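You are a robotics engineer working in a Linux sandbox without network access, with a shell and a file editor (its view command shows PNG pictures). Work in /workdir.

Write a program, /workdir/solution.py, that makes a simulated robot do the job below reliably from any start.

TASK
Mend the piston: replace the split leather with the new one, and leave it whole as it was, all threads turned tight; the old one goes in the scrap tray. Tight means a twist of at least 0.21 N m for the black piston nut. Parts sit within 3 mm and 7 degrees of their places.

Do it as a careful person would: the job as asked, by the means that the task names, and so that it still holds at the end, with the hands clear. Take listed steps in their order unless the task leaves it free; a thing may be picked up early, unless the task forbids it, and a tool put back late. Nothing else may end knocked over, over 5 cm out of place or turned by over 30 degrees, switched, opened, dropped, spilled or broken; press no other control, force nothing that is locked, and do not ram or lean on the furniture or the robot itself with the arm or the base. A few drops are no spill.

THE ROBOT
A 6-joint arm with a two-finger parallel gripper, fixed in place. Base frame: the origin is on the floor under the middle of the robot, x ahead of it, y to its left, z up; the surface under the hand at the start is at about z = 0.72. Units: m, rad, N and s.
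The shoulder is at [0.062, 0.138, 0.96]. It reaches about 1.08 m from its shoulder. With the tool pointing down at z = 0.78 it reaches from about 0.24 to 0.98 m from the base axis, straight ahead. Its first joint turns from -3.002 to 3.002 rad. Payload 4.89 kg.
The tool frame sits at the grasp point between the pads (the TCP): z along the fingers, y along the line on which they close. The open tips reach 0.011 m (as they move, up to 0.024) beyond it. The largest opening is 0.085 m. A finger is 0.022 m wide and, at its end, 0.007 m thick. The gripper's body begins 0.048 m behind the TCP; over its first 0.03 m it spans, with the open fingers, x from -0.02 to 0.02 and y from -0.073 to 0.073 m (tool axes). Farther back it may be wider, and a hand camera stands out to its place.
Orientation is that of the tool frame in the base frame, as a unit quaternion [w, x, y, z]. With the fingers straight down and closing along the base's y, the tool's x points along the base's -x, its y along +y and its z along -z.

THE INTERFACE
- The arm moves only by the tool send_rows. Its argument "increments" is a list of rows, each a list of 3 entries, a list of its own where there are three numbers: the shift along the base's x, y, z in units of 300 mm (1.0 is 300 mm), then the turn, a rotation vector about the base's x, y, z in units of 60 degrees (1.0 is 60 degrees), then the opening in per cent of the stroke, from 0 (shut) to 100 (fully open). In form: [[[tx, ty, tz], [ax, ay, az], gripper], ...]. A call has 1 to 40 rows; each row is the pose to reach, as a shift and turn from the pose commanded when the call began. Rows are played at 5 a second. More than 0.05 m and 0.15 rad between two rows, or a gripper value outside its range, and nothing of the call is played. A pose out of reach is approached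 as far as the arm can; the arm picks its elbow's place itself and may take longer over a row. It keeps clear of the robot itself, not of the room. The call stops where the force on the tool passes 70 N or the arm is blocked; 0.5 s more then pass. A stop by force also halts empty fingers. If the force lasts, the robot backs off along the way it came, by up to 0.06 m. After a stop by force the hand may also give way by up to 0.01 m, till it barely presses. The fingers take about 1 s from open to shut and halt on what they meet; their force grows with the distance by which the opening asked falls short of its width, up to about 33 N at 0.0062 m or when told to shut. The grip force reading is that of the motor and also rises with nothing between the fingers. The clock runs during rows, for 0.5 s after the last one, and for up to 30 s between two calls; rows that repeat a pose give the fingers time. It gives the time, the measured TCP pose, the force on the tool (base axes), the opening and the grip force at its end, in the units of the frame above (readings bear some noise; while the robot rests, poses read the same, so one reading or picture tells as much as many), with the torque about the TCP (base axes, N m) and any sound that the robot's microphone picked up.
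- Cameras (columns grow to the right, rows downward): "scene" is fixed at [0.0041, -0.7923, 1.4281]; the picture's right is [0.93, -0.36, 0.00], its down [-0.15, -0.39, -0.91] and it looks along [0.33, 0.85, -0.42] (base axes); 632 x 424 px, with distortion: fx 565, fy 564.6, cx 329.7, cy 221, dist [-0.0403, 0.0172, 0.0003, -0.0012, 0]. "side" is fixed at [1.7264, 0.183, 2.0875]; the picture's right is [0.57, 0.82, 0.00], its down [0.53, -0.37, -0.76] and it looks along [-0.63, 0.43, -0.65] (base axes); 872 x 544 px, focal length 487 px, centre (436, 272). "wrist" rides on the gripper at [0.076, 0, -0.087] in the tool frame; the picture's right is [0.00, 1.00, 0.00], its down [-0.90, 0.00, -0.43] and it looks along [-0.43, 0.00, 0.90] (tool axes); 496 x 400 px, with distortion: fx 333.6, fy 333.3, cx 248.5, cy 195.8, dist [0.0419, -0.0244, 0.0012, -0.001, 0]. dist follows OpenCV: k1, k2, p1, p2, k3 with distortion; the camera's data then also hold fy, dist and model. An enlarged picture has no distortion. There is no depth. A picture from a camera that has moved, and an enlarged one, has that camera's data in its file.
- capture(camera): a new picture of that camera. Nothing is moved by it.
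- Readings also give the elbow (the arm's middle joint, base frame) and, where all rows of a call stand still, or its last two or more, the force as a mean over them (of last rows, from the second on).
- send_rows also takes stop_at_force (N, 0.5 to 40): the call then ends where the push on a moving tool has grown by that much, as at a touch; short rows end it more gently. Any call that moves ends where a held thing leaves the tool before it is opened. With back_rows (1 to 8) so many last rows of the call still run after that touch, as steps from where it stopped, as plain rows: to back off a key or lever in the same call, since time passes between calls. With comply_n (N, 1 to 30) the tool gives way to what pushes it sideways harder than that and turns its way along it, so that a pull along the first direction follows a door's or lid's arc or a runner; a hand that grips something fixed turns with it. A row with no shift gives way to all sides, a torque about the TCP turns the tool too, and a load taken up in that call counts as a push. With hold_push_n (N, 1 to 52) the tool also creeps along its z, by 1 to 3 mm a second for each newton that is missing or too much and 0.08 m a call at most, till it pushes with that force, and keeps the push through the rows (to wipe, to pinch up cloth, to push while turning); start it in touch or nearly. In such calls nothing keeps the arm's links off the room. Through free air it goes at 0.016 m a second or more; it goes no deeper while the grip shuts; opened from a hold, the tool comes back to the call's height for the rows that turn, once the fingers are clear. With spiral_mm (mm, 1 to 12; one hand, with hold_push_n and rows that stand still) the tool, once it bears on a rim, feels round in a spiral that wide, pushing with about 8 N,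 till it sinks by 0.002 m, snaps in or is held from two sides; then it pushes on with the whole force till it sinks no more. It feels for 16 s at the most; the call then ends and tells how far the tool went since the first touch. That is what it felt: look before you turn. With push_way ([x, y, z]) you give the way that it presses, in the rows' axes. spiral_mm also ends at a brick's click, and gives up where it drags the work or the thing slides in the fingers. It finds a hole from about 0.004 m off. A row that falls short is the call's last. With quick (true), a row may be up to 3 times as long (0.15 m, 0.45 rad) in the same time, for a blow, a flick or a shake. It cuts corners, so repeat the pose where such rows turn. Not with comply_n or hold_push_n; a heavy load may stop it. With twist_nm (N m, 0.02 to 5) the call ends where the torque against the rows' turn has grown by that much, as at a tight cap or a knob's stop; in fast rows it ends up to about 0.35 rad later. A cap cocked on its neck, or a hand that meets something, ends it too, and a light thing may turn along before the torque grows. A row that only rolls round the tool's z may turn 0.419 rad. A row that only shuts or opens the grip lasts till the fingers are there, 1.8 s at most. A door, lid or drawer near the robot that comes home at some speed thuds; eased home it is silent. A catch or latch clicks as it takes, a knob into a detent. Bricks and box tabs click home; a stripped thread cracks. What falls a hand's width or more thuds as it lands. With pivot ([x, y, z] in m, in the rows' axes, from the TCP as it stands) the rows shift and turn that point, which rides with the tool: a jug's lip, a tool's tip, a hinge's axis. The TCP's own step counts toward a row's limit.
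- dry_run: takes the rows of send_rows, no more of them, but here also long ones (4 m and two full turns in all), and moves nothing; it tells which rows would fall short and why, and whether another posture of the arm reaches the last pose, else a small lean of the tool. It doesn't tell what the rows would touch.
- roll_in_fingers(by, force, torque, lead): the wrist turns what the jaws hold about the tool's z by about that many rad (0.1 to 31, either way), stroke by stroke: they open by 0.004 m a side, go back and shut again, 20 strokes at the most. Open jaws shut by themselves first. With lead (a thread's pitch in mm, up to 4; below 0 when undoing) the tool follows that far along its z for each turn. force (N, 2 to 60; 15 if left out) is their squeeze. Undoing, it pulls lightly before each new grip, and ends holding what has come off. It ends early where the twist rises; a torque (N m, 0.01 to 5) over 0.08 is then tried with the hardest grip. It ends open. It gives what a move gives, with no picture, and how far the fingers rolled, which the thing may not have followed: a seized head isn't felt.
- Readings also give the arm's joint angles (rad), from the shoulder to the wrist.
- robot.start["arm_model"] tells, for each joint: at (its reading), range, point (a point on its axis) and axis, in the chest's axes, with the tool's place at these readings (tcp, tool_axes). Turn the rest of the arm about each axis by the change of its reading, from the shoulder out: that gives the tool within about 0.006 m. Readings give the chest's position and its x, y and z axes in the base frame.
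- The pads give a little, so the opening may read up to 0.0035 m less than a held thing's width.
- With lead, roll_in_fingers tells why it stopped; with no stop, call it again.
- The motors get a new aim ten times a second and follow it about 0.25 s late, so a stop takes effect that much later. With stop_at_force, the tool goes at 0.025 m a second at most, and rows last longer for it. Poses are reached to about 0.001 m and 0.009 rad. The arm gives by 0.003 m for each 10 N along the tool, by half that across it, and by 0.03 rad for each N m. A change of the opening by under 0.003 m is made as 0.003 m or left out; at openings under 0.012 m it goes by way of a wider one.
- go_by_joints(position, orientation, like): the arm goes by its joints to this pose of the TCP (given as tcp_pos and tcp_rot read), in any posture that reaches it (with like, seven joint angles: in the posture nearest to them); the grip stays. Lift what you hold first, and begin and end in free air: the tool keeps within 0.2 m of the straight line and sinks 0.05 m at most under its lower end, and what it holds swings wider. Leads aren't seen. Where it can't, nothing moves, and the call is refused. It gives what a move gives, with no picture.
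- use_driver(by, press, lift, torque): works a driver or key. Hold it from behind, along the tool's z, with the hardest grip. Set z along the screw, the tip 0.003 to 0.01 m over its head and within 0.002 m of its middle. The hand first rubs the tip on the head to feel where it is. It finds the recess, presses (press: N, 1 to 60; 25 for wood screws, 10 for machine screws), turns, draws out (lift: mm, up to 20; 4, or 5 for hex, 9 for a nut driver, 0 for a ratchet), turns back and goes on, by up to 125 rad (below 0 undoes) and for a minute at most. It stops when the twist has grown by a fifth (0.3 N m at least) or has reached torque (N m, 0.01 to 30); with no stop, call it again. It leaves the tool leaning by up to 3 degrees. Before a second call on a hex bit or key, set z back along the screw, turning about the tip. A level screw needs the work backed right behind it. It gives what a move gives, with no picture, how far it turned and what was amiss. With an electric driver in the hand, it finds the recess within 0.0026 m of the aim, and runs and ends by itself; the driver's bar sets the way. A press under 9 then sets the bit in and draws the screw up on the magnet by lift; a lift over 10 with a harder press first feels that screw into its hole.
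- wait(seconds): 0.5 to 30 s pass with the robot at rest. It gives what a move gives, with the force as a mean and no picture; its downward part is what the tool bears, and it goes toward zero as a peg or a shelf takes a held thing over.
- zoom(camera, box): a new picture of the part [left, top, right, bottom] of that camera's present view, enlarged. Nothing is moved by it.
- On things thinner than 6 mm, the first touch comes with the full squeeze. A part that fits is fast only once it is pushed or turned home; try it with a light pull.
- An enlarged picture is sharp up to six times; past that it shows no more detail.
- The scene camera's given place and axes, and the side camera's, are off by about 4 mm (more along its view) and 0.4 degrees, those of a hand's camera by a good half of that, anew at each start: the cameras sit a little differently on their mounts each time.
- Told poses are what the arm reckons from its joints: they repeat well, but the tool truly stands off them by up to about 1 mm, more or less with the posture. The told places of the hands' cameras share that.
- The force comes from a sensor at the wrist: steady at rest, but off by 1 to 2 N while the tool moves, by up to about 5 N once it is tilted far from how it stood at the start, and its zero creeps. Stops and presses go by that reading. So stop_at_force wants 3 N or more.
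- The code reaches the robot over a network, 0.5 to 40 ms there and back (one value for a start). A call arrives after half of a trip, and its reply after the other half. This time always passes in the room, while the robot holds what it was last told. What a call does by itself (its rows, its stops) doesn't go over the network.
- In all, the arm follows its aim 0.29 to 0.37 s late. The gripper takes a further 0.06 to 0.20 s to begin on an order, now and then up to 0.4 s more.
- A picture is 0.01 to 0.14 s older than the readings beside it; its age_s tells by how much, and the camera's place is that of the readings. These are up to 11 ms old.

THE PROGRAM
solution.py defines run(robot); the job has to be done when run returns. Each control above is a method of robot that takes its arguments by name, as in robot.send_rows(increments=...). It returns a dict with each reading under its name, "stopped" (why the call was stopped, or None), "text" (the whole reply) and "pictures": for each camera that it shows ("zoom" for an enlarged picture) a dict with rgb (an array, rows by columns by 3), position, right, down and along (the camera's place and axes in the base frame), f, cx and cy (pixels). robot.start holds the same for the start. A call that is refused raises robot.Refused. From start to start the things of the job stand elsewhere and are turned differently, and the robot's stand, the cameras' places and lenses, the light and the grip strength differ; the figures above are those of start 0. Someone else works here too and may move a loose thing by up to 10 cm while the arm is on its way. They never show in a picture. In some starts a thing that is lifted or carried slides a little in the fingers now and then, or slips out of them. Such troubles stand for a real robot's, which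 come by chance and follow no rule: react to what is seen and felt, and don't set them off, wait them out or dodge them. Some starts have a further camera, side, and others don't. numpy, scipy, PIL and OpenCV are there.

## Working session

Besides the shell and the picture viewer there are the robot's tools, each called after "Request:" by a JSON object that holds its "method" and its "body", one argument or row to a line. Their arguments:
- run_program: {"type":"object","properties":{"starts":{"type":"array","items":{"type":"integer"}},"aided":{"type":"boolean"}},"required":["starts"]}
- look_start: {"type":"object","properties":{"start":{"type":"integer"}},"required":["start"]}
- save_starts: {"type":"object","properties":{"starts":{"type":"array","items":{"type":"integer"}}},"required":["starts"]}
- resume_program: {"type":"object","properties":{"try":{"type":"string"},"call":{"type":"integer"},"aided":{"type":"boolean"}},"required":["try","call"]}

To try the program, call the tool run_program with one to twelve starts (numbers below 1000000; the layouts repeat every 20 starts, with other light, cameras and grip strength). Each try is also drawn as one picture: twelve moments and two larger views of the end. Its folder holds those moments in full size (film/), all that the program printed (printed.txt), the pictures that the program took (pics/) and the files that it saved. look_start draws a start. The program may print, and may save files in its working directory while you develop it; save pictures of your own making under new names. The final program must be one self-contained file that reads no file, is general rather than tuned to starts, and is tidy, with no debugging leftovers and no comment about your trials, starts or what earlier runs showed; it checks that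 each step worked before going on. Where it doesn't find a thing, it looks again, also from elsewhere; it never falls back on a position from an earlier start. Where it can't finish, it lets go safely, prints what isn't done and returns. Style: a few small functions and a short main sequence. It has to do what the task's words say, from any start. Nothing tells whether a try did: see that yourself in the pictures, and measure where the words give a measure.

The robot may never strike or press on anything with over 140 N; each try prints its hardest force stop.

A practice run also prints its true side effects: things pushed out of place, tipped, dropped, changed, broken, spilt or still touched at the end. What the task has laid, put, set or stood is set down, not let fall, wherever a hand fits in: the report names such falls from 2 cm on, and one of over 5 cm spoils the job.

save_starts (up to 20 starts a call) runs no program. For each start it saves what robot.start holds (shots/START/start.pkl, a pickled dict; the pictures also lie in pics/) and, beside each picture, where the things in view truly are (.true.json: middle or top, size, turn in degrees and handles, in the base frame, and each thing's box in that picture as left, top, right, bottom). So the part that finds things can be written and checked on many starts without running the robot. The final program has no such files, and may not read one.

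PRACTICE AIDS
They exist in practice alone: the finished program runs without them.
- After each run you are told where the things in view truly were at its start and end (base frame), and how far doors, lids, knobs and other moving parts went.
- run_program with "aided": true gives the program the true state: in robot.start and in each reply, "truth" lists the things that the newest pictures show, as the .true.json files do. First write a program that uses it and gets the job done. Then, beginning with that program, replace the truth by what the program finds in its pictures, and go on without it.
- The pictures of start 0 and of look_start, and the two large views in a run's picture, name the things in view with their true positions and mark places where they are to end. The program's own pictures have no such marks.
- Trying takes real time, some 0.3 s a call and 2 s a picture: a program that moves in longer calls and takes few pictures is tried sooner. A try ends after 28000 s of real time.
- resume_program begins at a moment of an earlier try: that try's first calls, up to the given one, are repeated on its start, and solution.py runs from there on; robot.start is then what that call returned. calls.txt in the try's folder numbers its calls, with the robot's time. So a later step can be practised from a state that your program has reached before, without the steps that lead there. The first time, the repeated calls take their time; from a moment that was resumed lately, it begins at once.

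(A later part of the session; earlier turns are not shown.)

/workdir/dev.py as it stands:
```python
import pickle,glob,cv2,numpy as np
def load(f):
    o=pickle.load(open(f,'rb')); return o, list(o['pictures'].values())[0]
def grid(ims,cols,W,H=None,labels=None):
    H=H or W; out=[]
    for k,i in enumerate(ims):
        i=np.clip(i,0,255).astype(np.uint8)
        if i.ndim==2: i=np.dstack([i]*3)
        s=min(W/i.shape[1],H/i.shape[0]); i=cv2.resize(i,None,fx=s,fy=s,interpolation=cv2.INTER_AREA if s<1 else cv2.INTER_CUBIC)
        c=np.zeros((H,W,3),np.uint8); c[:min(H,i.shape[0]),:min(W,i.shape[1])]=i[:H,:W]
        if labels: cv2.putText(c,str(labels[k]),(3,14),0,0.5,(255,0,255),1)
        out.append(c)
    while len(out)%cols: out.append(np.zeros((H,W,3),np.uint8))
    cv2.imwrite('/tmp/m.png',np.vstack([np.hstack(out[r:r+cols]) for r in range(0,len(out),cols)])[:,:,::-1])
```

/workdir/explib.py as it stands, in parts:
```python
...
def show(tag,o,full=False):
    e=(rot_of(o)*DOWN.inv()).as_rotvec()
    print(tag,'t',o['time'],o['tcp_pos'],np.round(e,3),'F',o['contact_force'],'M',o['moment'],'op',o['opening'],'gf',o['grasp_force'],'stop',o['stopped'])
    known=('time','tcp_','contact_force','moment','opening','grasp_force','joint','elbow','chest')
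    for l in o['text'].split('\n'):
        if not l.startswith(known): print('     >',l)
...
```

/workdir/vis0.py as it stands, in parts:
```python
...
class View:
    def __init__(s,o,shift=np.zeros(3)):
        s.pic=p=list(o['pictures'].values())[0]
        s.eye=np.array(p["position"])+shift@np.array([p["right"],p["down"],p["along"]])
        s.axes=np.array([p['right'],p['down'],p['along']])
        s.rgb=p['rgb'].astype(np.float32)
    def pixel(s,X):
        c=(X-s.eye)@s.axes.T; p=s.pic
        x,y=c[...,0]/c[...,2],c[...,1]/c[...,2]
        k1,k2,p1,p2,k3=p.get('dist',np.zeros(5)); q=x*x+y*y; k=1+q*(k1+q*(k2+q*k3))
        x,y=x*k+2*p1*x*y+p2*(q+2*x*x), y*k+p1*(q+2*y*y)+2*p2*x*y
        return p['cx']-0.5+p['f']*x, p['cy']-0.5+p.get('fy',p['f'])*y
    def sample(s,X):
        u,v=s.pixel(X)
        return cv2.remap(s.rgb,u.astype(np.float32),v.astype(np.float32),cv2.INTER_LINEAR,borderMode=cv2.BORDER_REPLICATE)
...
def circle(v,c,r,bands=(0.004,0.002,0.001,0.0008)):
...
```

```bash
cd /workdir; python3 -c "
from dev import *; from vis0 import *
np.set_printoptions(precision=2,suppress=True,linewidth=220)
def ring(v,c,r):
    a=np.arange(36)*np.pi/18; X=np.array(c)+r*np.c_[np.cos(a),np.sin(a),0*a]
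    u,w=v.pixel(X)
    if u.min()<0 or u.max()>495 or w.min()<0 or w.max()>399: return None
    return v.sample(X[None])[0]
def feat(S,ref): 
    L=np.log(S+8)-np.log(ref+8); return np.median(np.c_[L[:,0]-L[:,1],L[:,2]-L[:,1],L[:,1]],0)
def ref(v): return np.median(v.rgb[:240].reshape(-1,3),0)
R={}
for s in (1,2,4,7,8,10,11,12,13,16,17,19):
    T={}
    for n in ('s0','s1','n0'):
        T.update({t['name']:np.array(t.get('centre',t.get('top'))) for t in load(f'runs/009_start{s}/x_{n}.pkl')[0]['truth']})
    N=T['black piston nut']*[1,1,0];L=T['new leather']*[1,1,0];Y=T['scrap']*[1,1,0]
    rf=[]
    for n in ('s0','s1','n0','l','t','p','c4'):
        v=View(load(f'runs/009_start{s}/x_{n}.pkl')[0]); r=ref(v); rf.append(r)
        for k,c,rad,ns in (('nut',N+[0,0,.783],.01,'s0 n0 c4 p'),('red',N+[-0.018,0,.768],.001,'n0 c4'),('plate',N+[-0.03,0.025,.724],.003,'s0 n0 p'),('lea',L+[0,0,.723],.014,'l s0 s1'),('lrim',L+[0,0,.732],.0265,'l'),('tray',Y+[0,0,.724],.03,'t s1'),('old',N+[-0.0265,0,.747],.0005,'n0 c4')):
            if n in ns.split():
                S=ring(v,c,rad)
                if S is not None: R.setdefault(k+' '+n,[]).append(feat(S,r))
    rf=np.array(rf); print(s,'ref G',rf[:,1],'R/G',rf[:,0]/rf[:,1],'B/G',rf[:,2]/rf[:,1])
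for k in sorted(R): x=np.array(R[k]); print(k,len(x),np.percentile(x,8,0),np.median(x,0),np.percentile(x,92,0))
print('start0')
for f,k,c,rad in (('005_start0/x_spreader_table','hub',[.65,.53,.74],.011),('005_start0/x_survey','hub',[.65,.53,.74],.011),('005_start0/x_spreader_hand','hub',[.78,.37,.81],.011),('005_start0/x_disc_table','disc',[.65,.45,.73],.013),('005_start0/x_survey','disc',[.65,.45,.73],.013),('005_start0/x_disc_hand','disc',[.78,.37,.80],.013),('005_start0/x_nut_table','nut',[.65,.37,.735],.01),('005_start0/x_survey','nut',[.65,.37,.735],.01),('005_start0/x_nut_hand','nut',[.78,.37,.827],.01),('005_start0/x_leather_table','old',[.609,.011,.727],.015),('005_start0/x_leather_hand','old',[.78,.37,.793],.015),('006_start0/x_new_hand','new',[.78,.37,.793],.015),('006_start0/x_new_table','new',[.612,.242,.723],.015)):
    v=View(load(f'runs/{f}.pkl')[0]); print(f,k,feat(ring(v,c,rad),ref(v)))
for f,c,rs in (('005_start0/x_spreader_table',[.65,.53,.74],(.017,.0055)),('005_start0/x_spreader_table',[.65,.53,.726],(.022,)),('005_start0/x_spreader_table',[.65,.53,.728],(.022,)),('005_start0/x_disc_table',[.65,.45,.73],(.021,.0055)),('005_start0/x_nut_table',[.65,.37,.735],(.0155,.005)),('006_start0/x_new_table',[.612,.242,.732],(.028,))):
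    v=View(load(f'runs/{f}.pkl')[0])
    for r in rs: cc,rr,q=circle(v,c,r,(0.002,0.0015,0.001)); print(f,(cc-c)*1e3,round(rr*1e3,2),q.round(2))
"
```

```text
1 ref G [160. 154. 140. 121. 141. 146. 125.] R/G [1.14 1.14 1.15 1.17 1.14 1.14 1.16] B/G [0.8  0.81 0.79 0.79 0.89 0.81 0.79]
2 ref G [149. 163. 163. 131. 138. 161. 135.] R/G [1.11 1.11 1.12 1.13 1.12 1.11 1.13] B/G [0.87 0.87 0.85 0.83 0.91 0.86 0.84]
4 ref G [166. 167. 172. 152. 170. 184. 159.] R/G [1.13 1.13 1.13 1.16 1.14 1.12 1.14] B/G [0.86 0.87 0.86 0.84 0.96 0.87 0.85]
7 ref G [129. 124. 131. 110. 115. 141. 118.] R/G [1.11 1.11 1.12 1.14 1.1  1.11 1.14] B/G [0.92 0.94 0.92 0.93 1.   0.93 0.92]
8 ref G [142. 147. 151. 132. 124. 157. 139.] R/G [1.14 1.13 1.15 1.17 1.14 1.13 1.15] B/G [0.89 0.9  0.88 0.86 0.97 0.9  0.88]
10 ref G [185. 193. 186. 170. 182. 200. 175.] R/G [1.04 1.04 1.05 1.06 1.05 1.04 1.06] B/G [0.94 0.94 0.92 0.9  0.97 0.93 0.91]
11 ref G [147. 134. 121. 101. 116. 139. 116.] R/G [1.16 1.16 1.17 1.18 1.17 1.17 1.19] B/G [0.88 0.87 0.86 0.85 0.94 0.86 0.85]
12 ref G [162. 160. 174. 158. 162. 187. 170.] R/G [1.09 1.08 1.09 1.11 1.09 1.07 1.09] B/G [0.84 0.84 0.83 0.82 0.9  0.84 0.83]
13 ref G [120. 125. 119. 116. 108. 145. 109.] R/G [1.08 1.08 1.1  1.11 1.09 1.08 1.12] B/G [0.85 0.86 0.85 0.84 0.91 0.86 0.83]
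16 ref G [161. 166. 163. 156. 159. 167. 166.] R/G [1.03 1.03 1.04 1.04 1.03 1.03 1.04] B/G [0.88 0.89 0.88 0.87 0.93 0.89 0.87]
17 ref G [168. 149. 138. 132. 113. 133. 128.] R/G [1.08 1.09 1.11 1.12 1.1  1.09 1.12] B/G [0.87 0.87 0.86 0.83 0.95 0.85 0.84]
19 ref G [145. 143. 143. 122. 121. 147. 130.] R/G [1.21 1.21 1.23 1.25 1.22 1.21 1.25] B/G [0.79 0.8  0.78 0.76 0.83 0.79 0.76]
lea l 12 [ 0.16 -0.41 -0.01] [ 0.2  -0.38  0.05] [ 0.29 -0.36  0.13]
lea s0 12 [ 0.11 -0.41 -0.19] [ 0.16 -0.37  0.  ] [ 0.23 -0.28  0.07]
lea s1 11 [ 0.09 -0.41 -0.15] [ 0.18 -0.38  0.01] [ 0.25 -0.25  0.07]
lrim l 12 [ 0.11 -0.34 -0.39] [ 0.13 -0.3  -0.05] [ 0.2  -0.28  0.16]
nut c4 12 [-0.08  0.12 -0.81] [-0.06  0.13 -0.76] [-0.04  0.15 -0.71]
nut n0 12 [-0.08  0.1  -0.46] [-0.06  0.13 -0.44] [-0.04  0.14 -0.39]
nut p 12 [-0.07  0.1  -0.62] [-0.04  0.11 -0.57] [-0.03  0.14 -0.49]
nut s0 12 [-0.06  0.1  -0.56] [-0.04  0.11 -0.44] [-0.03  0.14 -0.3 ]
old c4 12 [ 0.01 -0.14 -2.38] [ 0.05  0.05 -0.98] [ 0.38  0.07 -0.41]
old n0 12 [-0.01 -0.26 -2.27] [ 0.03  0.05 -0.84] [ 0.46  0.09 -0.43]
plate n0 12 [-0.33 -0.05 -0.32] [-0.3  -0.04 -0.28] [-0.26 -0.03 -0.24]
plate p 12 [-0.36 -0.09 -0.39] [-0.32 -0.08 -0.34] [-0.29 -0.07 -0.28]
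plate s0 12 [-0.34 -0.08 -0.47] [-0.31 -0.07 -0.34] [-0.27 -0.04 -0.2 ]
red c4 12 [ 0.79 -0.08 -1.16] [ 0.83 -0.07 -1.  ] [ 0.86 -0.06 -0.89]
red n0 12 [ 0.76 -0.1  -1.22] [ 0.8  -0.09 -1.08] [ 0.86 -0.07 -0.89]
tray s1 9 [-0.36  0.34 -0.12] [-0.32  0.4  -0.05] [-0.27  0.46  0.04]
tray t 12 [-0.39  0.32 -0.13] [-0.36  0.42 -0.1 ] [-0.33  0.46 -0.08]
start0
005_start0/x_spreader_table hub [ 0.04 -0.34  0.15]
005_start0/x_survey hub [ 0.06 -0.37  0.08]
005_start0/x_spreader_hand hub [ 0.09 -0.43 -0.02]
005_start0/x_disc_table disc [ 0.73 -0.09 -0.65]
005_start0/x_survey disc [ 0.61 -0.08 -0.46]
005_start0/x_disc_hand disc [ 0.83 -0.08 -1.01]
005_start0/x_nut_table nut [-0.07  0.15 -0.59]
005_start0/x_survey nut [-0.07  0.12 -0.43]
005_start0/x_nut_hand nut [-0.09  0.15 -1.06]
005_start0/x_leather_table old [ 0.    0.05 -0.96]
005_start0/x_leather_hand old [-0.02  0.1  -1.29]
006_start0/x_new_hand new [ 0.32 -0.39 -0.37]
006_start0/x_new_table new [ 0.24 -0.38 -0.03]
005_start0/x_spreader_table [-1.44  0.16  0.  ] 16.53 0.89
005_start0/x_spreader_table [-1.45  0.17  0.  ] 5.22 0.98
005_start0/x_spreader_table [-0.33  0.15  0.  ] 21.75 0.69
005_start0/x_spreader_table [-1.28  0.14  0.  ] 21.46 0.76
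005_start0/x_disc_table [-1.42 -0.18  0.  ] 20.46 0.89
005_start0/x_disc_table [-1.42 -0.11  0.  ] 5.22 0.96
005_start0/x_nut_table [-1.65 -0.4   0.  ] 15.04 0.73
005_start0/x_nut_table [-1.54 -0.33  0.  ] 5.04 0.93
006_start0/x_new_table [-1.69 -0.33  0.  ] 27.24 0.94
```

```bash
cd /workdir; cat > core.py <<'EOF'
"""Mend the pump piston: strip the rod, scrap the split leather, rebuild with the new one."""
from collections import namedtuple

import cv2
import numpy as np
from scipy.spatial.transform import Rotation

# Lengths are in metres. seat: the part's foot over the bench when it is assembled. tip: the
# fingertips over its foot when it is held. squeeze: the opening asked for to hold it.
# rims: (radius, depth under its top) of the circular edges that show from above.
Part = namedtuple("Part", "name colour width height seat tip squeeze rims")
CUP_RIMS = ((0.028, 0), (0.0249, 0), (0.0055, 0.009))
NUT = Part("piston nut", "grey", 0.031, 0.015, 0.048, 0.003, 0.022, ((0.0155, 0), (0.0052, 0)))
DISC = Part("valve disc", "red", 0.042, 0.010, 0.038, 0.002, 0.033, ((0.021, 0), (0.0055, 0)))
SPREADER = Part("spreader", "yellow", 0.034, 0.020, 0.018, 0.011, 0.025,
                ((0.017, 0), (0.0055, 0), (0.022, 0.012)))
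OLD = Part("split leather", "black", 0.056, 0.012, 0.015, 0.002, 0.049, CUP_RIMS)
NEW = Part("new leather", "yellow", 0.056, 0.012, 0.015, 0.002, 0.049, CUP_RIMS)
Pose = namedtuple("Pose", "top normal")

ROD_TOP = 0.061
PITCH_MM = 1.5
TIGHT_NM = 0.30
TRAY_SIZE, TRAY_RIM, TRAY_FLOOR = (0.085, 0.110), 0.022, 0.004
OPEN = 0.085
CARRY, HOVER, OVERVIEW, HIGH = 0.032, 0.11, 0.25, 0.33
VANTAGES = [(x, y) for x in (0.57, 0.72, 0.42) for y in (0.25, 0.0, 0.5, -0.25)]
TRIES = 6
UP = np.array([0.0, 0.0, 1.0])
DOWN = Rotation.from_quat([0, 1, 0, 0])


class Unfinished(Exception):
    """A step could not be done."""


def at(xy, z):
    return np.array([xy[0], xy[1], z])


def apart(a, b):
    return np.hypot(a[0] - b[0], a[1] - b[1])


def tilt(pose):
    return np.degrees(np.arccos(min(1.0, pose.normal[2])))


def tip_reach(opening):
    """How far the fingertips stand beyond the TCP."""
    return np.interp(opening, [0.009, 0.030, 0.042, 0.056, 0.068, 0.085],
                     [0.0241, 0.0232, 0.0218, 0.0192, 0.0165, 0.0106])


# ---------------------------------------------------------------- seeing

class View:
    """A wrist picture with its camera model; shift corrects the camera's told place."""

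    def __init__(self, reply, shift):
        self.pic = next(iter(reply["pictures"].values()))
        self.axes = np.array([self.pic[k] for k in ("right", "down", "along")])
        self.eye = np.array(self.pic["position"]) + shift @ self.axes
        self.rgb = self.pic["rgb"].astype(np.float32)

    def pixel(self, points):
        pic, cam = self.pic, (points - self.eye) @ self.axes.T
        x, y = (np.clip(cam[..., i] / np.maximum(cam[..., 2], 1e-3), -1.3, 1.3) for i in (0, 1))
        k1, k2, p1, p2, k3 = pic.get("dist", np.zeros(5))
        q = x * x + y * y
        k = 1 + np.minimum(q, 1) * (k1 + np.minimum(q, 1) * (k2 + np.minimum(q, 1) * k3))
        return (pic["cx"] - 0.5 + pic["f"] * (x * k + 2 * p1 * x * y + p2 * (q + 2 * x * x)),
                pic["cy"] - 0.5 + pic.get("fy", pic["f"]) * (y * k + p1 * (q + 2 * y * y) + 2 * p2 * x * y))

    def sample(self, points):
        u, v = self.pixel(points)
        return cv2.remap(self.rgb, u.astype(np.float32), v.astype(np.float32), cv2.INTER_LINEAR,
                         borderMode=cv2.BORDER_REPLICATE)

    def shows(self, points):
        u, v = self.pixel(points)
        return (u > 0) & (v > 0) & (u < self.rgb.shape[1] - 1) & (v < self.rgb.shape[0] - 1)


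def tones(rgb):
    """Log red over green, log blue over green and log brightness."""
    r, g, b = np.moveaxis(np.log(rgb + 8), -1, 0)
    return np.stack([r - g, b - g, g], -1)


def wood_tone(view):
    """The commonest tone in the part of the picture that the fingers leave free."""
    seen = tones(view.rgb[:int(0.6 * len(view.rgb)):4, ::4]).reshape(-1, 3)
    tone = np.median(seen, 0)
    for _ in range(4):
        alike = (np.abs(seen - tone)[:, :2].max(1) < 0.06) & (seen[:, 2] > tone[2] - 0.25)
        if alike.any():
            tone = np.median(seen[alike], 0)
    return tone


CELL = 0.002


def plan(view, z):
    """The picture laid flat on the level z: its points, and masks of the colours there."""
    height = view.eye[2] - z
    middle = view.eye + view.axes[2] * height / -view.axes[2, 2]
    steps = np.arange(-height, height, CELL)
    x, y = np.meshgrid(middle[0] + steps, middle[1] + steps, indexing="ij")
    points = np.dstack([x, y, np.full_like(x, z)])
    shown = view.shows(points)
    red, blue, light = np.moveaxis(tones(cv2.medianBlur(view.sample(points), 3)) - wood_tone(view), -1, 0)
    masks = {"red": red > 0.42,
             "yellow": (blue < -0.17) & (red < 0.55),
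             "blue": (blue > 0.24) & (red < -0.15),
             "grey": (np.abs(red + 0.05) < 0.12) & (light < -0.15) & (light - 5 * blue < -0.65),
             "black": (np.abs(red) < 0.25) & (light < -0.6),
             "wood": (np.abs(red) < 0.08) & (np.abs(blue + 0.015) < 0.08) & (np.abs(light + 0.05) < 0.45),
             "shown": shown}
    return points, {name: (mask & shown).astype(np.float32) for name, mask in masks.items()}


def ring_mean(mask, inner, outer):
    n = int(outer / CELL) + 1
    radius = np.hypot(*np.mgrid[-n:n + 1, -n:n + 1]) * CELL
    kernel = ((radius >= inner) & (radius <= outer)).astype(np.float32)
    return cv2.filter2D(mask, -1, kernel / kernel.sum(), borderType=cv2.BORDER_CONSTANT)


def peaks(points, score, least, spacing, count):
    """The best places of a score map, in their order and apart from each other."""
    found = []
    while len(found) < count and score.max() > least:
        found.append(points[np.unravel_index(score.argmax(), score.shape)])
        score = np.where(np.linalg.norm(points - found[-1], axis=-1) < spacing, -np.inf, score)
    return found


def candidates(view, part, top_z):
    """Round patches of the part's colour and size."""
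    points, masks = plan(view, top_z)
    mask, radius = masks[part.colour], max(part.rims)[0]
    score = ring_mean(mask, 0.007, radius - 0.002) - ring_mean(mask, radius + 0.004, radius + 0.010)
    return peaks(points, score, 0.45, 0.025, 4)


def rim_points(part, top, turn, count):
    """Points on the part's rims, with their outward directions."""
    angle = np.arange(count) * 2 * np.pi / count
    out = turn.apply(np.c_[np.cos(angle), np.sin(angle), 0 * angle])
    points = [top + radius * out - depth * turn.apply(UP) for radius, depth in part.rims]
    return np.vstack(points), np.tile(out, (len(part.rims), 1))


def edge_offsets(view, points, out, band):
    """Where the sharpest edge lies along each outward line, and its contrast."""
    along = np.linspace(-band, band, 33)
    strips = cv2.GaussianBlur(view.sample(points[:, None] + out[:, None] * along[:, None]), (7, 1), 1.2)
    slope = np.linalg.norm(np.gradient(strips, axis=1), axis=2)
    row, best = np.arange(len(points)), slope[:, 1:-1].argmax(1) + 1
    before, peak, after = (slope[row, best + i] for i in (-1, 0, 1))
    fine = np.clip(0.5 * (before - after) / np.minimum(before - 2 * peak + after, -1e-6), -0.5, 0.5)
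    return along[best] + fine * (along[1] - along[0]), peak


def fit_part(view, part, guess):
    """The pose that lays the part's rims on the picture's edges, and the share that agree."""
    turn = Rotation.identity()
    points, out = rim_points(part, np.zeros(3), turn, 36)
    steps = np.arange(-0.009, 0.0091, 0.00075)
    tops = guess + np.array([[x, y, 0] for x in steps for y in steps])
    inside, outside = (view.sample(tops[:, None] + points + side * out) for side in (-0.0008, 0.0008))
    top = tops[np.minimum(np.linalg.norm(inside - outside, axis=2), 40).mean(1).argmax()]
    for band in (0.002, 0.0015, 0.0012, 0.001, 0.0008, 0.0008):
        points, out = rim_points(part, top, turn, 90)
        offset, contrast = edge_offsets(view, points, out, band)
        normal, ray = turn.apply(UP), points - view.eye
        seen = out - np.outer((out * ray).sum(1) / (ray @ normal), normal)
        slopes = np.c_[seen, np.cross(points - top, seen)[:, :2]]
        damping = np.diag([1e-3, 1e-3, 1e-2, 2e-5, 2e-5])
        left = offset
        for _ in range(8):
            weight = np.minimum(contrast / 2, 1) / (1 + (5 * left / band) ** 2) ** 2
            step = np.linalg.solve(slopes.T @ (slopes * weight[:, None]) + damping, slopes.T @ (weight * offset))
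            left = offset - slopes @ step
        top, turn = top + step[:3], Rotation.from_rotvec([*step[3:], 0]) * turn
    return Pose(top, turn.apply(UP)), np.mean((np.abs(left) < 0.00025) & (contrast > 0.6))


def find_tray(view, bench):
    """The scrap tray's middle and yaw, or None. What the hand hides counts neither way."""
    points, masks = plan(view, bench + TRAY_RIM)
    vote = 2 * masks["blue"] - masks["shown"] * (1 - masks["black"] * (1 - masks["blue"]))
    x, y = np.mgrid[-42:43, -42:43] * CELL
    best, found = 0.3, None
    for yaw in np.radians(np.arange(-90, 90, 4)):
        beyond = np.maximum(np.abs(x * np.cos(yaw) + y * np.sin(yaw)) - TRAY_SIZE[0] / 2,
                            np.abs(y * np.cos(yaw) - x * np.sin(yaw)) - TRAY_SIZE[1] / 2)
        kernel = ((beyond <= 0) / np.sum(beyond <= 0)).astype(np.float32)
        score = cv2.filter2D(vote, -1, kernel, borderType=cv2.BORDER_CONSTANT)
        if score.max() > best:
            best, found = score.max(), (points[score > score.max() - 0.005].mean(0)[:2], yaw)
    return found


def clutter(masks):
    """What is seen and is not bare bench, without thin lines such as the joints of the planks."""
    return cv2.morphologyEx(masks["shown"] - masks["wood"], cv2.MORPH_OPEN, np.ones((4, 4), np.uint8))


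def free_spots(view, bench, axis):
    """Bare places on the bench, the handiest first."""
    points, masks = plan(view, bench)
    room = cv2.distanceTransform((masks["shown"] - clutter(masks) > 0.5).astype(np.uint8), cv2.DIST_L2, 5) * CELL
    away = np.linalg.norm(points[..., :2] - axis, axis=-1)
    score = 2 * np.minimum(room, 0.07) - np.linalg.norm(points[..., :2] - axis + [0.12, 0], axis=-1)
    return peaks(points, np.where((room > 0.045) & (away > 0.11) & (away < 0.24), score, -1), -1, 0.07, 4)


def grasp_yaw(view, part, top):
    """The hand's yaw that keeps the fingers farthest from the part's neighbours."""
    points, masks = plan(view, top[2])
    near = points[clutter(masks) > 0.5][:, :2] - top[:2]
    near = near[np.linalg.norm(near, axis=1) > max(part.rims)[0] + 0.007]

    def cost(yaw):
        across = np.abs(near @ [np.cos(yaw), np.sin(yaw)]) - 0.011
        along = np.abs(near @ [-np.sin(yaw), np.cos(yaw)]) - part.width / 2 - 0.014
        gap = np.hypot(np.maximum(across, 0), 0.5 * np.maximum(along, 0))
        return np.exp(-(gap / 0.008) ** 2).sum() + 3 * abs(yaw)

    return min(np.radians(np.arange(-90, 91, 10)), key=cost)


# ---------------------------------------------------------------- moving

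class Hand:
    """The arm, with its tool pointing down."""

    def __init__(self, robot):
        self.robot, self.asked = robot, OPEN
        self.note(robot.start)

    def note(self, reply):
        w, x, y, z = reply["tcp_rot"]
        self.pos, self.rot = np.array(reply["tcp_pos"]), Rotation.from_quat([x, y, z, w])
        self.yaw = reply["joint angles"][0] - reply["joint angles"][-1]
        self.opening, self.force = reply["opening"], reply["grasp_force"]
        return reply["stopped"]

    def play(self, shifts, turns, **options):
        rows = [[list(shift / 0.3), list(turn / np.radians(60)), min(100.0, 100 * self.asked / OPEN)]
                for shift, turn in zip(shifts, turns)]
        return self.note(self.robot.send_rows(increments=rows + rows[-1:], **options))

    def move(self, *path, yaw=None, step=0.04, **options):
        """Go through the points of path, turning to yaw on the way. Tells why it stopped, if it did."""
        if yaw is not None and abs(yaw - self.yaw) > 2.5:
            self.move(self.pos, yaw=(yaw + self.yaw) / 2)
        turn = np.zeros(3)
        if yaw is not None:
            turn = (Rotation.from_rotvec(yaw * UP) * DOWN * self.rot.inv()).as_rotvec()
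            turn *= np.linalg.norm(turn) > 0.011  # the arm ignores less, and such orders would add up
        corners = np.array([self.pos, *path]) - self.pos
        lengths = np.r_[0, np.cumsum(np.linalg.norm(np.diff(corners, axis=0), axis=1))]
        count = int(min(39, max(lengths[-1] / step, np.linalg.norm(turn) / 0.14) + 1))
        shares = np.arange(1, count + 1) / count
        shifts = np.array([np.interp(shares * lengths[-1], lengths, c) for c in corners.T]).T
        return self.play(shifts, np.outer(shares, turn), **options)

    def feel(self, point, force=4):
        """Go slowly towards point; tells whether something stopped the hand."""
        return bool(self.move(point, step=0.003, stop_at_force=force))

    def grip(self, opening):
        self.asked = opening
        self.play(np.zeros((3, 3)), np.zeros((3, 3)))

    def holds(self, part):
        return self.force > 4 and self.opening > part.squeeze

    def roll(self, by, **options):
        """Screw the gripped nut on (by > 0) or off; tells why it stopped, if it did."""
        stopped = self.note(self.robot.roll_in_fingers(by=by, force=30, lead=np.sign(by) * PITCH_MM, **options))
        self.asked = NUT.squeeze if self.holds(NUT) else self.opening
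        return stopped


class Job:
    """The hand and what it has found out about the bench."""

    def __init__(self, robot):
        self.robot, self.hand = robot, Hand(robot)
        self.bench = 0.72
        self.shift = np.zeros(3)
        self.axis = self.tray = self.view = self.held = None
        self.last_seen, self.spots, self.tight = {}, [], False

    # ------------------------------------------------------------ looking

    def look(self, xy=None, height=HOVER, yaw=0.0):
        """Take a picture, first going over xy with the empty hand if that is given."""
        if xy is not None:
            hand, goal = self.hand, at(xy, self.bench + height)
            clear = HIGH if apart(hand.pos, goal) > 0.22 else HOVER if apart(hand.pos, goal) > 0.015 else 0
            level = max(hand.pos[2], goal[2], self.bench + clear)
            if abs(yaw - hand.yaw) > 0.1 and hand.pos[2] < self.bench + ROD_TOP + 0.015:
                hand.move(at(hand.pos, level))
            hand.asked = OPEN
            hand.move(at(hand.pos, level), at(goal, level), goal, yaw=yaw)
        self.view = View(self.robot.capture(camera="wrist"), self.shift)
        return self.view

    def measure(self, part, guess):
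        """The part's pose from an enlarged picture around the guess of its top, or None."""
        view = self.view
        if not view.shows(guess):
            return None
        half = view.pic["f"] * (max(part.rims)[0] + 0.010) / ((guess - view.eye) @ view.axes[2])
        box = np.tile(view.pixel(guess), 2) + [-half, -half, half, half]
        box = np.clip(box, 0, np.tile(view.rgb.shape[1::-1], 2))
        close = View(self.robot.zoom(camera="wrist", box=[int(b) for b in box]), self.shift)
        pose, agree = fit_part(close, part, guess)
        return pose if agree > 0.45 and abs(pose.top[2] - guess[2]) < 0.025 and tilt(pose) < 25 else None

    def spot(self, part, feet):
        """The part in the last picture, with its foot at one of these heights over the bench."""
        for foot in feet:
            for guess in candidates(self.view, part, self.bench + foot + part.height):
                pose = self.measure(part, guess)
                if pose:
                    return pose
        return None

    def search(self, name, detect, near=None):
        """Look from one place after another till detect finds the thing."""
        places = [(xy, HIGH) for xy in VANTAGES]
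        if near is not None:
            places.sort(key=lambda place: apart(place[0], near - np.array([0.08, 0])))
            places.insert(0, (near - np.array([0.06, 0]), HIGH))
        for xy, height in places:
            self.look(xy, height)
            found = detect()
            if found:
                return found
        raise Unfinished(f"the {name} is nowhere to be seen")

    def on_rod(self, pose):
        return apart(pose.top, self.axis) < 0.005

    def seated(self, part, pose):
        gap = pose.top[2] - (self.bench + part.seat + part.height)
        return self.on_rod(pose) and abs(gap) < 0.002 and tilt(pose) < 4

    def locate(self, part):
        """Hover over the part and give its pose, searching if it is not where it was."""
        def detect():
            on_seat = at(self.axis, self.bench + part.seat + part.height)
            return self.spot(part, [0]) or self.measure(part, on_seat)

        for _ in range(TRIES):
            top = self.last_seen[part]
            self.look(top, HOVER)
            pose = self.measure(part, top) or detect()
            if not pose:
                pose = self.search(part.name, detect, top[:2])
            self.last_seen[part] = pose.top
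            if apart(pose.top, self.hand.pos) < 0.012 and self.hand.pos[2] < self.bench + HOVER + 0.01:
                return pose
        raise Unfinished(f"the {part.name} cannot be made out")

    def locate_tray(self):
        near = None if self.tray is None else self.tray[0]
        self.tray = self.search("scrap tray", lambda: find_tray(self.view, self.bench), near)

    def choose_spots(self):
        for aside in (0, 0.1, -0.1):
            self.spots = free_spots(self.look(self.axis + [-0.15, aside], OVERVIEW), self.bench, self.axis)
            if self.spots:
                return
        raise Unfinished("there is no bare place on the bench for the parts")

    # ------------------------------------------------------------ getting ready

    def survey(self):
        """Find the piston, the new leather and the tray before anything is taken apart."""
        self.axis = self.search("piston", lambda: self.spot(NUT, [NUT.seat])).top[:2]
        self.last_seen[NEW] = self.search(NEW.name, lambda: self.spot(NEW, [0]), self.axis).top
        self.locate_tray()

    def feel_bench(self):
        """Touch a bare place with the open fingertips to learn the bench's height."""
        self.choose_spots()
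        for spot in self.spots:
            self.hand.move(at(spot, self.hand.pos[2]), at(spot, self.bench + 0.045))
            touched = self.hand.feel(at(spot, self.bench))
            height = self.hand.pos[2] - tip_reach(OPEN)
            self.hand.move(at(spot, self.bench + HOVER))
            if touched and abs(height - self.bench) < 0.008:
                self.bench = height
                return
        raise Unfinished("the bench's top cannot be felt")

    def calibrate(self):
        """See the nut from three sides: that gives the camera's true place and the rod's axis."""
        top_z = self.bench + NUT.seat + NUT.height
        self.last_seen[NUT] = at(self.axis, top_z)
        guess = self.locate(NUT).top
        rows, sides = [], []
        for yaw in (-np.pi / 2, np.pi / 2, 0.0):
            self.look(guess, top_z - self.bench + 0.016, yaw)
            pose = self.measure(NUT, at(guess, top_z)) or self.spot(NUT, [NUT.seat])
            if not pose:
                raise Unfinished("the piston nut cannot be made out")
            rows.append(np.c_[np.eye(3)[:, :2], -self.view.axes.T])
            sides.append(pose.top - top_z * UP)
        self.shift = np.linalg.lstsq(np.vstack(rows), np.hstack(sides), rcond=None)[0][2:]
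        self.axis = (pose.top + self.shift @ self.view.axes)[:2]
        for part in (NUT, DISC, SPREADER, OLD):
            self.last_seen[part] = at(self.axis, self.bench + part.seat + part.height)

    # ------------------------------------------------------------ handling

    def pick(self, part, pose):
        """Take hold of the part, unscrewing it if it is the nut on the rod; tells whether it is held."""
        hand, on_rod = self.hand, self.on_rod(pose)
        yaw = 0.0 if on_rod else grasp_yaw(self.view, part, pose.top)
        if not on_rod:
            self.look(pose.top, ROD_TOP + 0.02, yaw)
            pose = self.measure(part, pose.top)
            if not pose:
                return False
        foot = max(pose.top[2] - part.height, self.bench)
        for level in (self.bench, self.bench + part.seat):
            foot = level if abs(foot - level) < 0.002 else foot
        hang = part.tip + tip_reach(part.width)
        goal = at(self.axis if on_rod else pose.top, foot + hang)
        hand.asked = part.width + 0.012
        hand.move(goal + (part.height + 0.008) * UP, yaw=yaw)
        if hand.feel(goal, 5) and hand.pos[2] > goal[2] + 0.002:
            return False
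        hand.grip(part.squeeze)
        self.held = at((0, 0), foot - hand.pos[2])
        if part is NUT and on_rod and hand.holds(part):
            self.unscrew(hand.pos[2] - foot)
        return hand.holds(part)

    def unscrew(self, hang):
        """Turn the nut till it comes off its thread; it is then still held."""
        for _ in range(TRIES):
            self.hand.roll(-16)
            if self.hand.holds(NUT):
                return
            self.square_up(min(self.hand.pos[2], self.bench + ROD_TOP + hang))
        raise Unfinished("the piston nut does not come off")

    def square_up(self, z):
        """Bring the open hand back onto the rod's axis, from which rolling lets it drift."""
        self.hand.move(at(self.axis, z + 0.003), at(self.axis, z), yaw=0.3 if abs(self.hand.yaw) < 0.1 else 0.0)

    def carry(self, part, xy, yaw):
        """Carry the held part low over the bench, and higher near the piston; tells whether it is still held."""
        hand = self.hand

        def over(point):
            foot = np.interp(apart(point, self.axis), [0.085, 0.115], [ROD_TOP + 0.008, CARRY])
            return at(point, self.bench + foot - self.held[2])

        if abs(over(hand.pos)[2] - hand.pos[2]) > 0.002:
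            hand.move(over(hand.pos), step=0.008)
        if hand.holds(part):
            hand.move(*[over(p) for p in np.linspace(hand.pos[:2], xy[:2], 30)], yaw=yaw, step=0.025)
        self.last_seen[part] = at(hand.pos, self.bench + part.height)
        return hand.holds(part)

    def let_go(self, part):
        self.hand.grip(part.width + 0.012)
        self.hand.move(at(self.hand.pos, self.bench + HOVER), step=0.02)
        self.held = None

    def set_down(self, part, xy, floor, yaw):
        """Lower the part onto the level floor; tells whether it has left the hand."""
        hand = self.hand
        if self.carry(part, xy, yaw):
            z = self.bench + floor - self.held[2]
            touched = hand.feel(at(xy, z - 0.006))
            if hand.holds(part) and not (touched and hand.pos[2] < z + 0.009):
                return False
        self.let_go(part)
        return True

    def park(self, part):
        if not any(self.set_down(part, spot, 0, 0.0) for spot in self.spots):
            raise Unfinished(f"the {part.name} cannot be set down")

    def scrap(self, part):
        """Set the part down in the tray, after a last look at where that stands."""
        if self.carry(part, self.tray[0] + [0.025, 0], 0.0):
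            tray = find_tray(self.look(), self.bench)
            if tray and apart(tray[0], self.tray[0]) < 0.012:
                if self.set_down(part, self.tray[0], TRAY_FLOOR, self.tray[1]):
                    return
            self.park(part)

    def in_tray(self, part, pose):
        self.locate_tray()
        return apart(pose.top, self.tray[0]) < 0.03 and tilt(pose) < 7 and pose.top[2] < self.bench + TRAY_RIM

    def slip_on(self, part, depth):
        """Lead the held part's hole onto the rod, till its foot is at depth; tells whether it got there."""
        hand = self.hand
        for attempt in range(4):
            if not self.carry(part, self.axis, 0.0):
                return False
            self.look()
            pose = self.measure(part, hand.pos + self.held + part.height * UP)
            if not pose or tilt(pose) > 3.5:
                return False
            self.held = pose.top - part.height * pose.normal - hand.pos
            if np.linalg.norm(self.held + (part.tip + tip_reach(part.width)) * UP) > 0.006:
                return False
            mouth = at(self.axis, self.bench + ROD_TOP) - self.held
            hand.move(mouth + 0.004 * UP)
            for force in (4, 8):
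                hand.feel(at(mouth, self.bench + depth - 0.004 - self.held[2]), force)
                foot = hand.pos[2] + self.held[2] - self.bench
                if foot < depth + 0.0015 or not hand.holds(part):
                    self.last_seen[part] = at(self.axis, self.bench + depth + part.height)
                    return hand.holds(part)
                if foot > ROD_TOP - 0.002:
                    break
        return False

    def mount(self, part):
        """Put the held part on the rod; one that sits badly in the fingers is set down for a new grip."""
        hand = self.hand
        if self.slip_on(part, ROD_TOP - 0.004 if part is NUT else part.seat):
            if part is NUT:
                self.screw_down()
        elif hand.holds(part):
            return self.park(part)
        self.let_go(part)

    def screw_down(self):
        """Turn the nut till its twist reaches the torque wanted."""
        self.last_seen[NUT] = at(self.axis, self.bench + NUT.seat + NUT.height)
        for _ in range(TRIES):
            stopped = self.hand.roll(16, torque=TIGHT_NM)
            if stopped:
                self.tight = "torque asked" in stopped
                return
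            self.square_up(max(self.hand.pos[2], self.bench + NUT.seat + 0.001 + tip_reach(NUT.width)))

    def bring(self, part, deliver, arrived):
        """Pick and deliver the part till a look shows that it has arrived."""
        for _ in range(TRIES):
            pose = self.locate(part)
            if arrived(part, pose):
                return
            if self.pick(part, self.locate(part) if deliver == self.scrap else pose):
                deliver(part)
            else:
                self.let_go(part)
        raise Unfinished(f"the {part.name} did not get to its place")

    def withdraw(self):
        """Set down whatever is held and lift the hand clear."""
        hand = self.hand
        if self.held is not None and hand.force > 4:
            hand.feel(at(hand.pos, self.bench + 0.015))
            hand.grip(min(OPEN, hand.opening + 0.012))
        hand.move(at(hand.pos, max(hand.pos[2], self.bench + HIGH)))


def run(robot):
    job = Job(robot)
    try:
        job.survey()
        job.feel_bench()
        job.calibrate()
        for part in (NUT, DISC, SPREADER):
            job.choose_spots()
            job.bring(part, job.park, lambda _, pose: not job.on_rod(pose))
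        job.choose_spots()
        job.bring(OLD, job.scrap, job.in_tray)
        for part in (NEW, SPREADER, DISC):
            job.choose_spots()
            job.bring(part, job.mount, job.seated)
        job.choose_spots()
        job.bring(NUT, job.mount, lambda _, pose: job.tight and job.seated(NUT, pose))
        print("The piston is mended and the split leather is in the scrap tray.")
    except (Unfinished, robot.Refused) as trouble:
        print(f"Not finished: {trouble}.")
    job.withdraw()
EOF
cat > t1.py <<'EOF'
from dev import *; from core import *
import json,time
np.set_printoptions(precision=2,suppress=True,linewidth=220)
def rank(c,X): 
    d=[apart(k,X) for k in c]
    return f'{int(np.argmin(d))}/{len(c)} {min(d)*1e3:.0f}mm' if d and min(d)<0.02 else f'--/{len(c)}'
for s in (1,2,4,7,8,10,11,12,13,16,17,19):
    T={}
    for n in ('s0','s1','n0'):
        T.update({t['name']:t for t in load(f'runs/009_start{s}/x_{n}.pkl')[0]['truth']})
    N=np.array(T['black piston nut']['centre']);L=np.array(T['new leather']['centre']);Y=np.array(T['scrap']['top'])
    for n in ('s0','s1','t'):
        v=View(load(f'runs/009_start{s}/x_{n}.pkl')[0],np.zeros(3)); t0=time.process_time()
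        tr=find_tray(v,0.72); t1=time.process_time()
        print(s,n,'nut',rank(candidates(v,NUT,0.783),N),'new',rank(candidates(v,NEW,0.732),L),'tray',None if not tr else ((tr[0]-Y[:2])*1e3,round(np.degrees(tr[1])-T['scrap']['yaw']-90)),round(t1-t0,2),end=' | ')
    print()
    for n,part,g in (('c0z',NUT,N+[0.003,-0.002,0.008]),('c4z',NUT,N+[-0.004,0.002,0.008]),('lz',NEW,L+[0.004,0.002,0.006]),('lz',SPREADER,L+[0.004,0.002,0.014])):
        v=View(load(f'runs/009_start{s}/x_{n}.pkl')[0],np.zeros(3)); p,q=fit_part(v,part,g); print('    ',n,(p.top-(N+[0,0,.008] if part is NUT else L+[0,0,.006]))*1e3,np.degrees(p.normal[:2]),q.round(2),end='')
    print()
EOF
python3 t1.py
```

```text
1 s0 nut 0/4 2mm new 0/4 5mm tray None 0.25 | 1 s1 nut 0/4 1mm new 0/3 3mm tray None 0.23 | 1 t nut --/4 new --/0 tray (array([-0.52,  1.54]), 0) 0.09 | 
     c0z [0.17 1.44 2.57] [-0.19 -1.88] 0.75     c4z [-0.19  0.37  0.71] [ 0.06 -0.15] 0.79     lz [-0.88  0.94  0.67] [ 0.02 -0.1 ] 0.99     lz [ 3.94  1.53 12.26] [ 3.79 -0.49] 0.31
2 s0 nut 0/4 7mm new 0/3 4mm tray (array([-0.51,  4.31]), 0) 0.23 | 2 s1 nut --/4 new --/2 tray (array([-1.45, -4.41]), 0) 0.23 | 2 t nut --/4 new --/0 tray (array([ 0.72, -3.24]), 0) 0.1 | 
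     c0z [-2.67 -0.29 -1.62] [-0.37 -2.7 ] 0.73     c4z [ 1.37 -3.05 -3.54] [ 0.57 -0.05] 0.85     lz [ 1.75 -3.11 -4.24] [-0.05  0.01] 0.99     lz [-0.98 -0.06 10.55] [0.49 5.45] 0.33
4 s0 nut 0/4 2mm new 0/4 6mm tray (array([-4.1 ,  3.34]), -1) 0.22 | 4 s1 nut 0/4 7mm new 0/2 11mm tray (array([-4.68, -1.27]), -1) 0.22 | 4 t nut --/4 new --/2 tray (array([-1.87, -2.22]), -1) 0.09 | 
     c0z [-3.38  0.39 -0.01] [-0.15 -2.14] 0.74     c4z [ 0.11 -2.73 -2.29] [0.37 0.04] 0.78     lz [-0.38 -2.41 -2.41] [0.05 0.05] 0.99     lz [-3.94 -2.11  7.81] [-1.13  0.59] 0.41
7 s0 nut 0/4 1mm new 0/4 5mm tray None 0.23 | 7 s1 nut 0/4 1mm new 0/4 3mm tray (array([-4.51,  3.89]), 1) 0.22 | 7 t nut --/4 new 0/1 11mm tray (array([-2.64,  0.29]), 1) 0.09 | 
     c0z [-0.51  2.05  1.  ] [-0.41 -1.83] 0.76     c4z [-1.04 -0.53 -0.75] [ 0.24 -0.24] 0.78     lz [-1.56 -0.96 -1.05] [ 0.06 -0.14] 0.99     lz [-4.81 -0.94  8.6 ] [-0.95 -0.12] 0.47
8 s0 nut 1/4 0mm new 0/4 3mm tray (array([-1.31,  9.43]), -2) 0.22 | 8 s1 nut --/4 new 0/4 3mm tray (array([-0.37,  1.88]), -2) 0.22 | 8 t nut --/4 new 0/1 11mm tray (array([-2.11,  0.52]), 2) 0.09 | 
     c0z [-0.58  3.01  2.92] [-0.36 -1.8 ] 0.76     c4z [-2.35 -0.46  1.53] [ 0.06 -0.06] 0.79     lz [-2.64  0.23  1.54] [ 0.01 -0.05] 1.0     lz [-3.4   3.66  7.19] [-5.69  2.91] 0.37
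10 s0 nut 0/4 3mm new 0/4 4mm tray None 0.22 | 10 s1 nut --/4 new 0/4 4mm tray (array([-0.67,  0.35]), 1) 0.22 | 10 t nut --/4 new 0/1 17mm tray (array([-1.99, -0.08]), 1) 0.1 | 
     c0z [-0.56  0.84  2.97] [-0.02 -1.87] 0.77     c4z [-0.63 -1.42  1.19] [ 0.34 -0.13] 0.78     lz [-1.2  -1.09  1.37] [ 0.15 -0.05] 0.99     lz [ 4.95 -1.82 10.27] [ 3.01 -0.23] 0.29
11 s0 nut 0/4 3mm new --/4 tray (array([-3.09,  9.57]), -1) 0.24 | 11 s1 nut 0/4 4mm new 0/4 7mm tray (array([-2.53,  1.57]), -1) 0.22 | 11 t nut --/4 new --/0 tray (array([-1.52,  2.24]), -1) 0.1 | 
     c0z [0.66 0.79 0.96] [-0.22 -1.82] 0.76     c4z [ 0.31  1.07 -0.94] [ 0.37 -0.17] 0.77     lz [-0.16  1.45 -0.78] [ 0.35 -0.11] 0.99     lz [-2.6   1.6  10.63] [3.63 0.51] 0.44
12 s0 nut 0/4 1mm new 0/4 2mm tray None 0.23 | 12 s1 nut --/4 new --/4 tray None 0.22 | 12 t nut --/4 new --/0 tray (array([-1.53,  1.05]), 1) 0.09 | 
     c0z [ 1.11 -0.    0.27] [ 0.05 -1.85] 0.71     c4z [ 0.54  1.13 -1.79] [0.07 0.02] 0.79     lz [ 0.55  1.28 -1.59] [0.03 0.11] 0.99     lz [-0.02  4.7   4.43] [-4.41  2.9 ] 0.42
13 s0 nut 0/4 2mm new 0/4 4mm tray None 0.22 | 13 s1 nut 0/4 3mm new 0/2 4mm tray (array([-3.72,  4.55]), 1) 0.23 | 13 t nut --/4 new --/0 tray (array([-2.05,  1.8 ]), 1) 0.1 | 
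     c0z [ 0.06  1.11 -1.38] [-0.08 -1.71] 0.74     c4z [-0.67 -0.39 -2.99] [ 0.15 -0.  ] 0.83     lz [-1.31  0.12 -2.85] [0.08 0.06] 0.99     lz [-3.42  5.74  8.17] [-0.2  -0.72] 0.39
16 s0 nut 0/4 4mm new 0/3 8mm tray None 0.23 | 16 s1 nut 0/4 5mm new 0/4 7mm tray (array([-3.34,  4.64]), 1) 0.22 | 16 t nut --/4 new --/0 tray (array([-3.33, -0.34]), 1) 0.1 | 
     c0z [-0.61  4.    2.04] [-0.31 -2.54] 0.75     c4z [-2.62 -1.    0.08] [ 0.56 -0.23] 0.81     lz [-2.61 -0.95  0.05] [ 0.18 -0.27] 0.97     lz [-2.73  1.77  5.39] [-2.62 -0.62] 0.39
17 s0 nut 0/4 0mm new 0/4 3mm tray (array([-2.27,  2.93]), 0) 0.23 | 17 s1 nut 0/4 2mm new 0/2 5mm tray (array([-3.2 ,  0.38]), 0) 0.23 | 17 t nut --/4 new --/1 tray (array([-0.17,  0.68]), 0) 0.09 | 
     c0z [0.38 0.49 2.43] [ 0.27 -1.77] 0.79     c4z [0.57 0.67 0.95] [0.37 0.11] 0.79     lz [0.48 0.45 0.88] [0.28 0.11] 1.0     lz [-4.75 -0.33  7.66] [-5.65 -2.45] 0.29
19 s0 nut 0/4 4mm new 0/2 7mm tray (array([-8.45, 14.62]), -5) 0.23 | 19 s1 nut 1/4 3mm new 0/3 4mm tray (array([-4.35,  2.99]), -1) 0.23 | 19 t nut --/4 new --/0 tray (array([-2.45,  0.46]), -1) 0.09 | 
     c0z [-0.01  3.89  2.69] [-0.6  -1.81] 0.73     c4z [-3.06 -0.5   1.15] [ 0.38 -0.35] 0.78     lz [-3.42  0.15  1.03] [ 0.03 -0.28] 1.0     lz [-3.24  3.37  5.62] [-2.77  0.74] 0.37
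```

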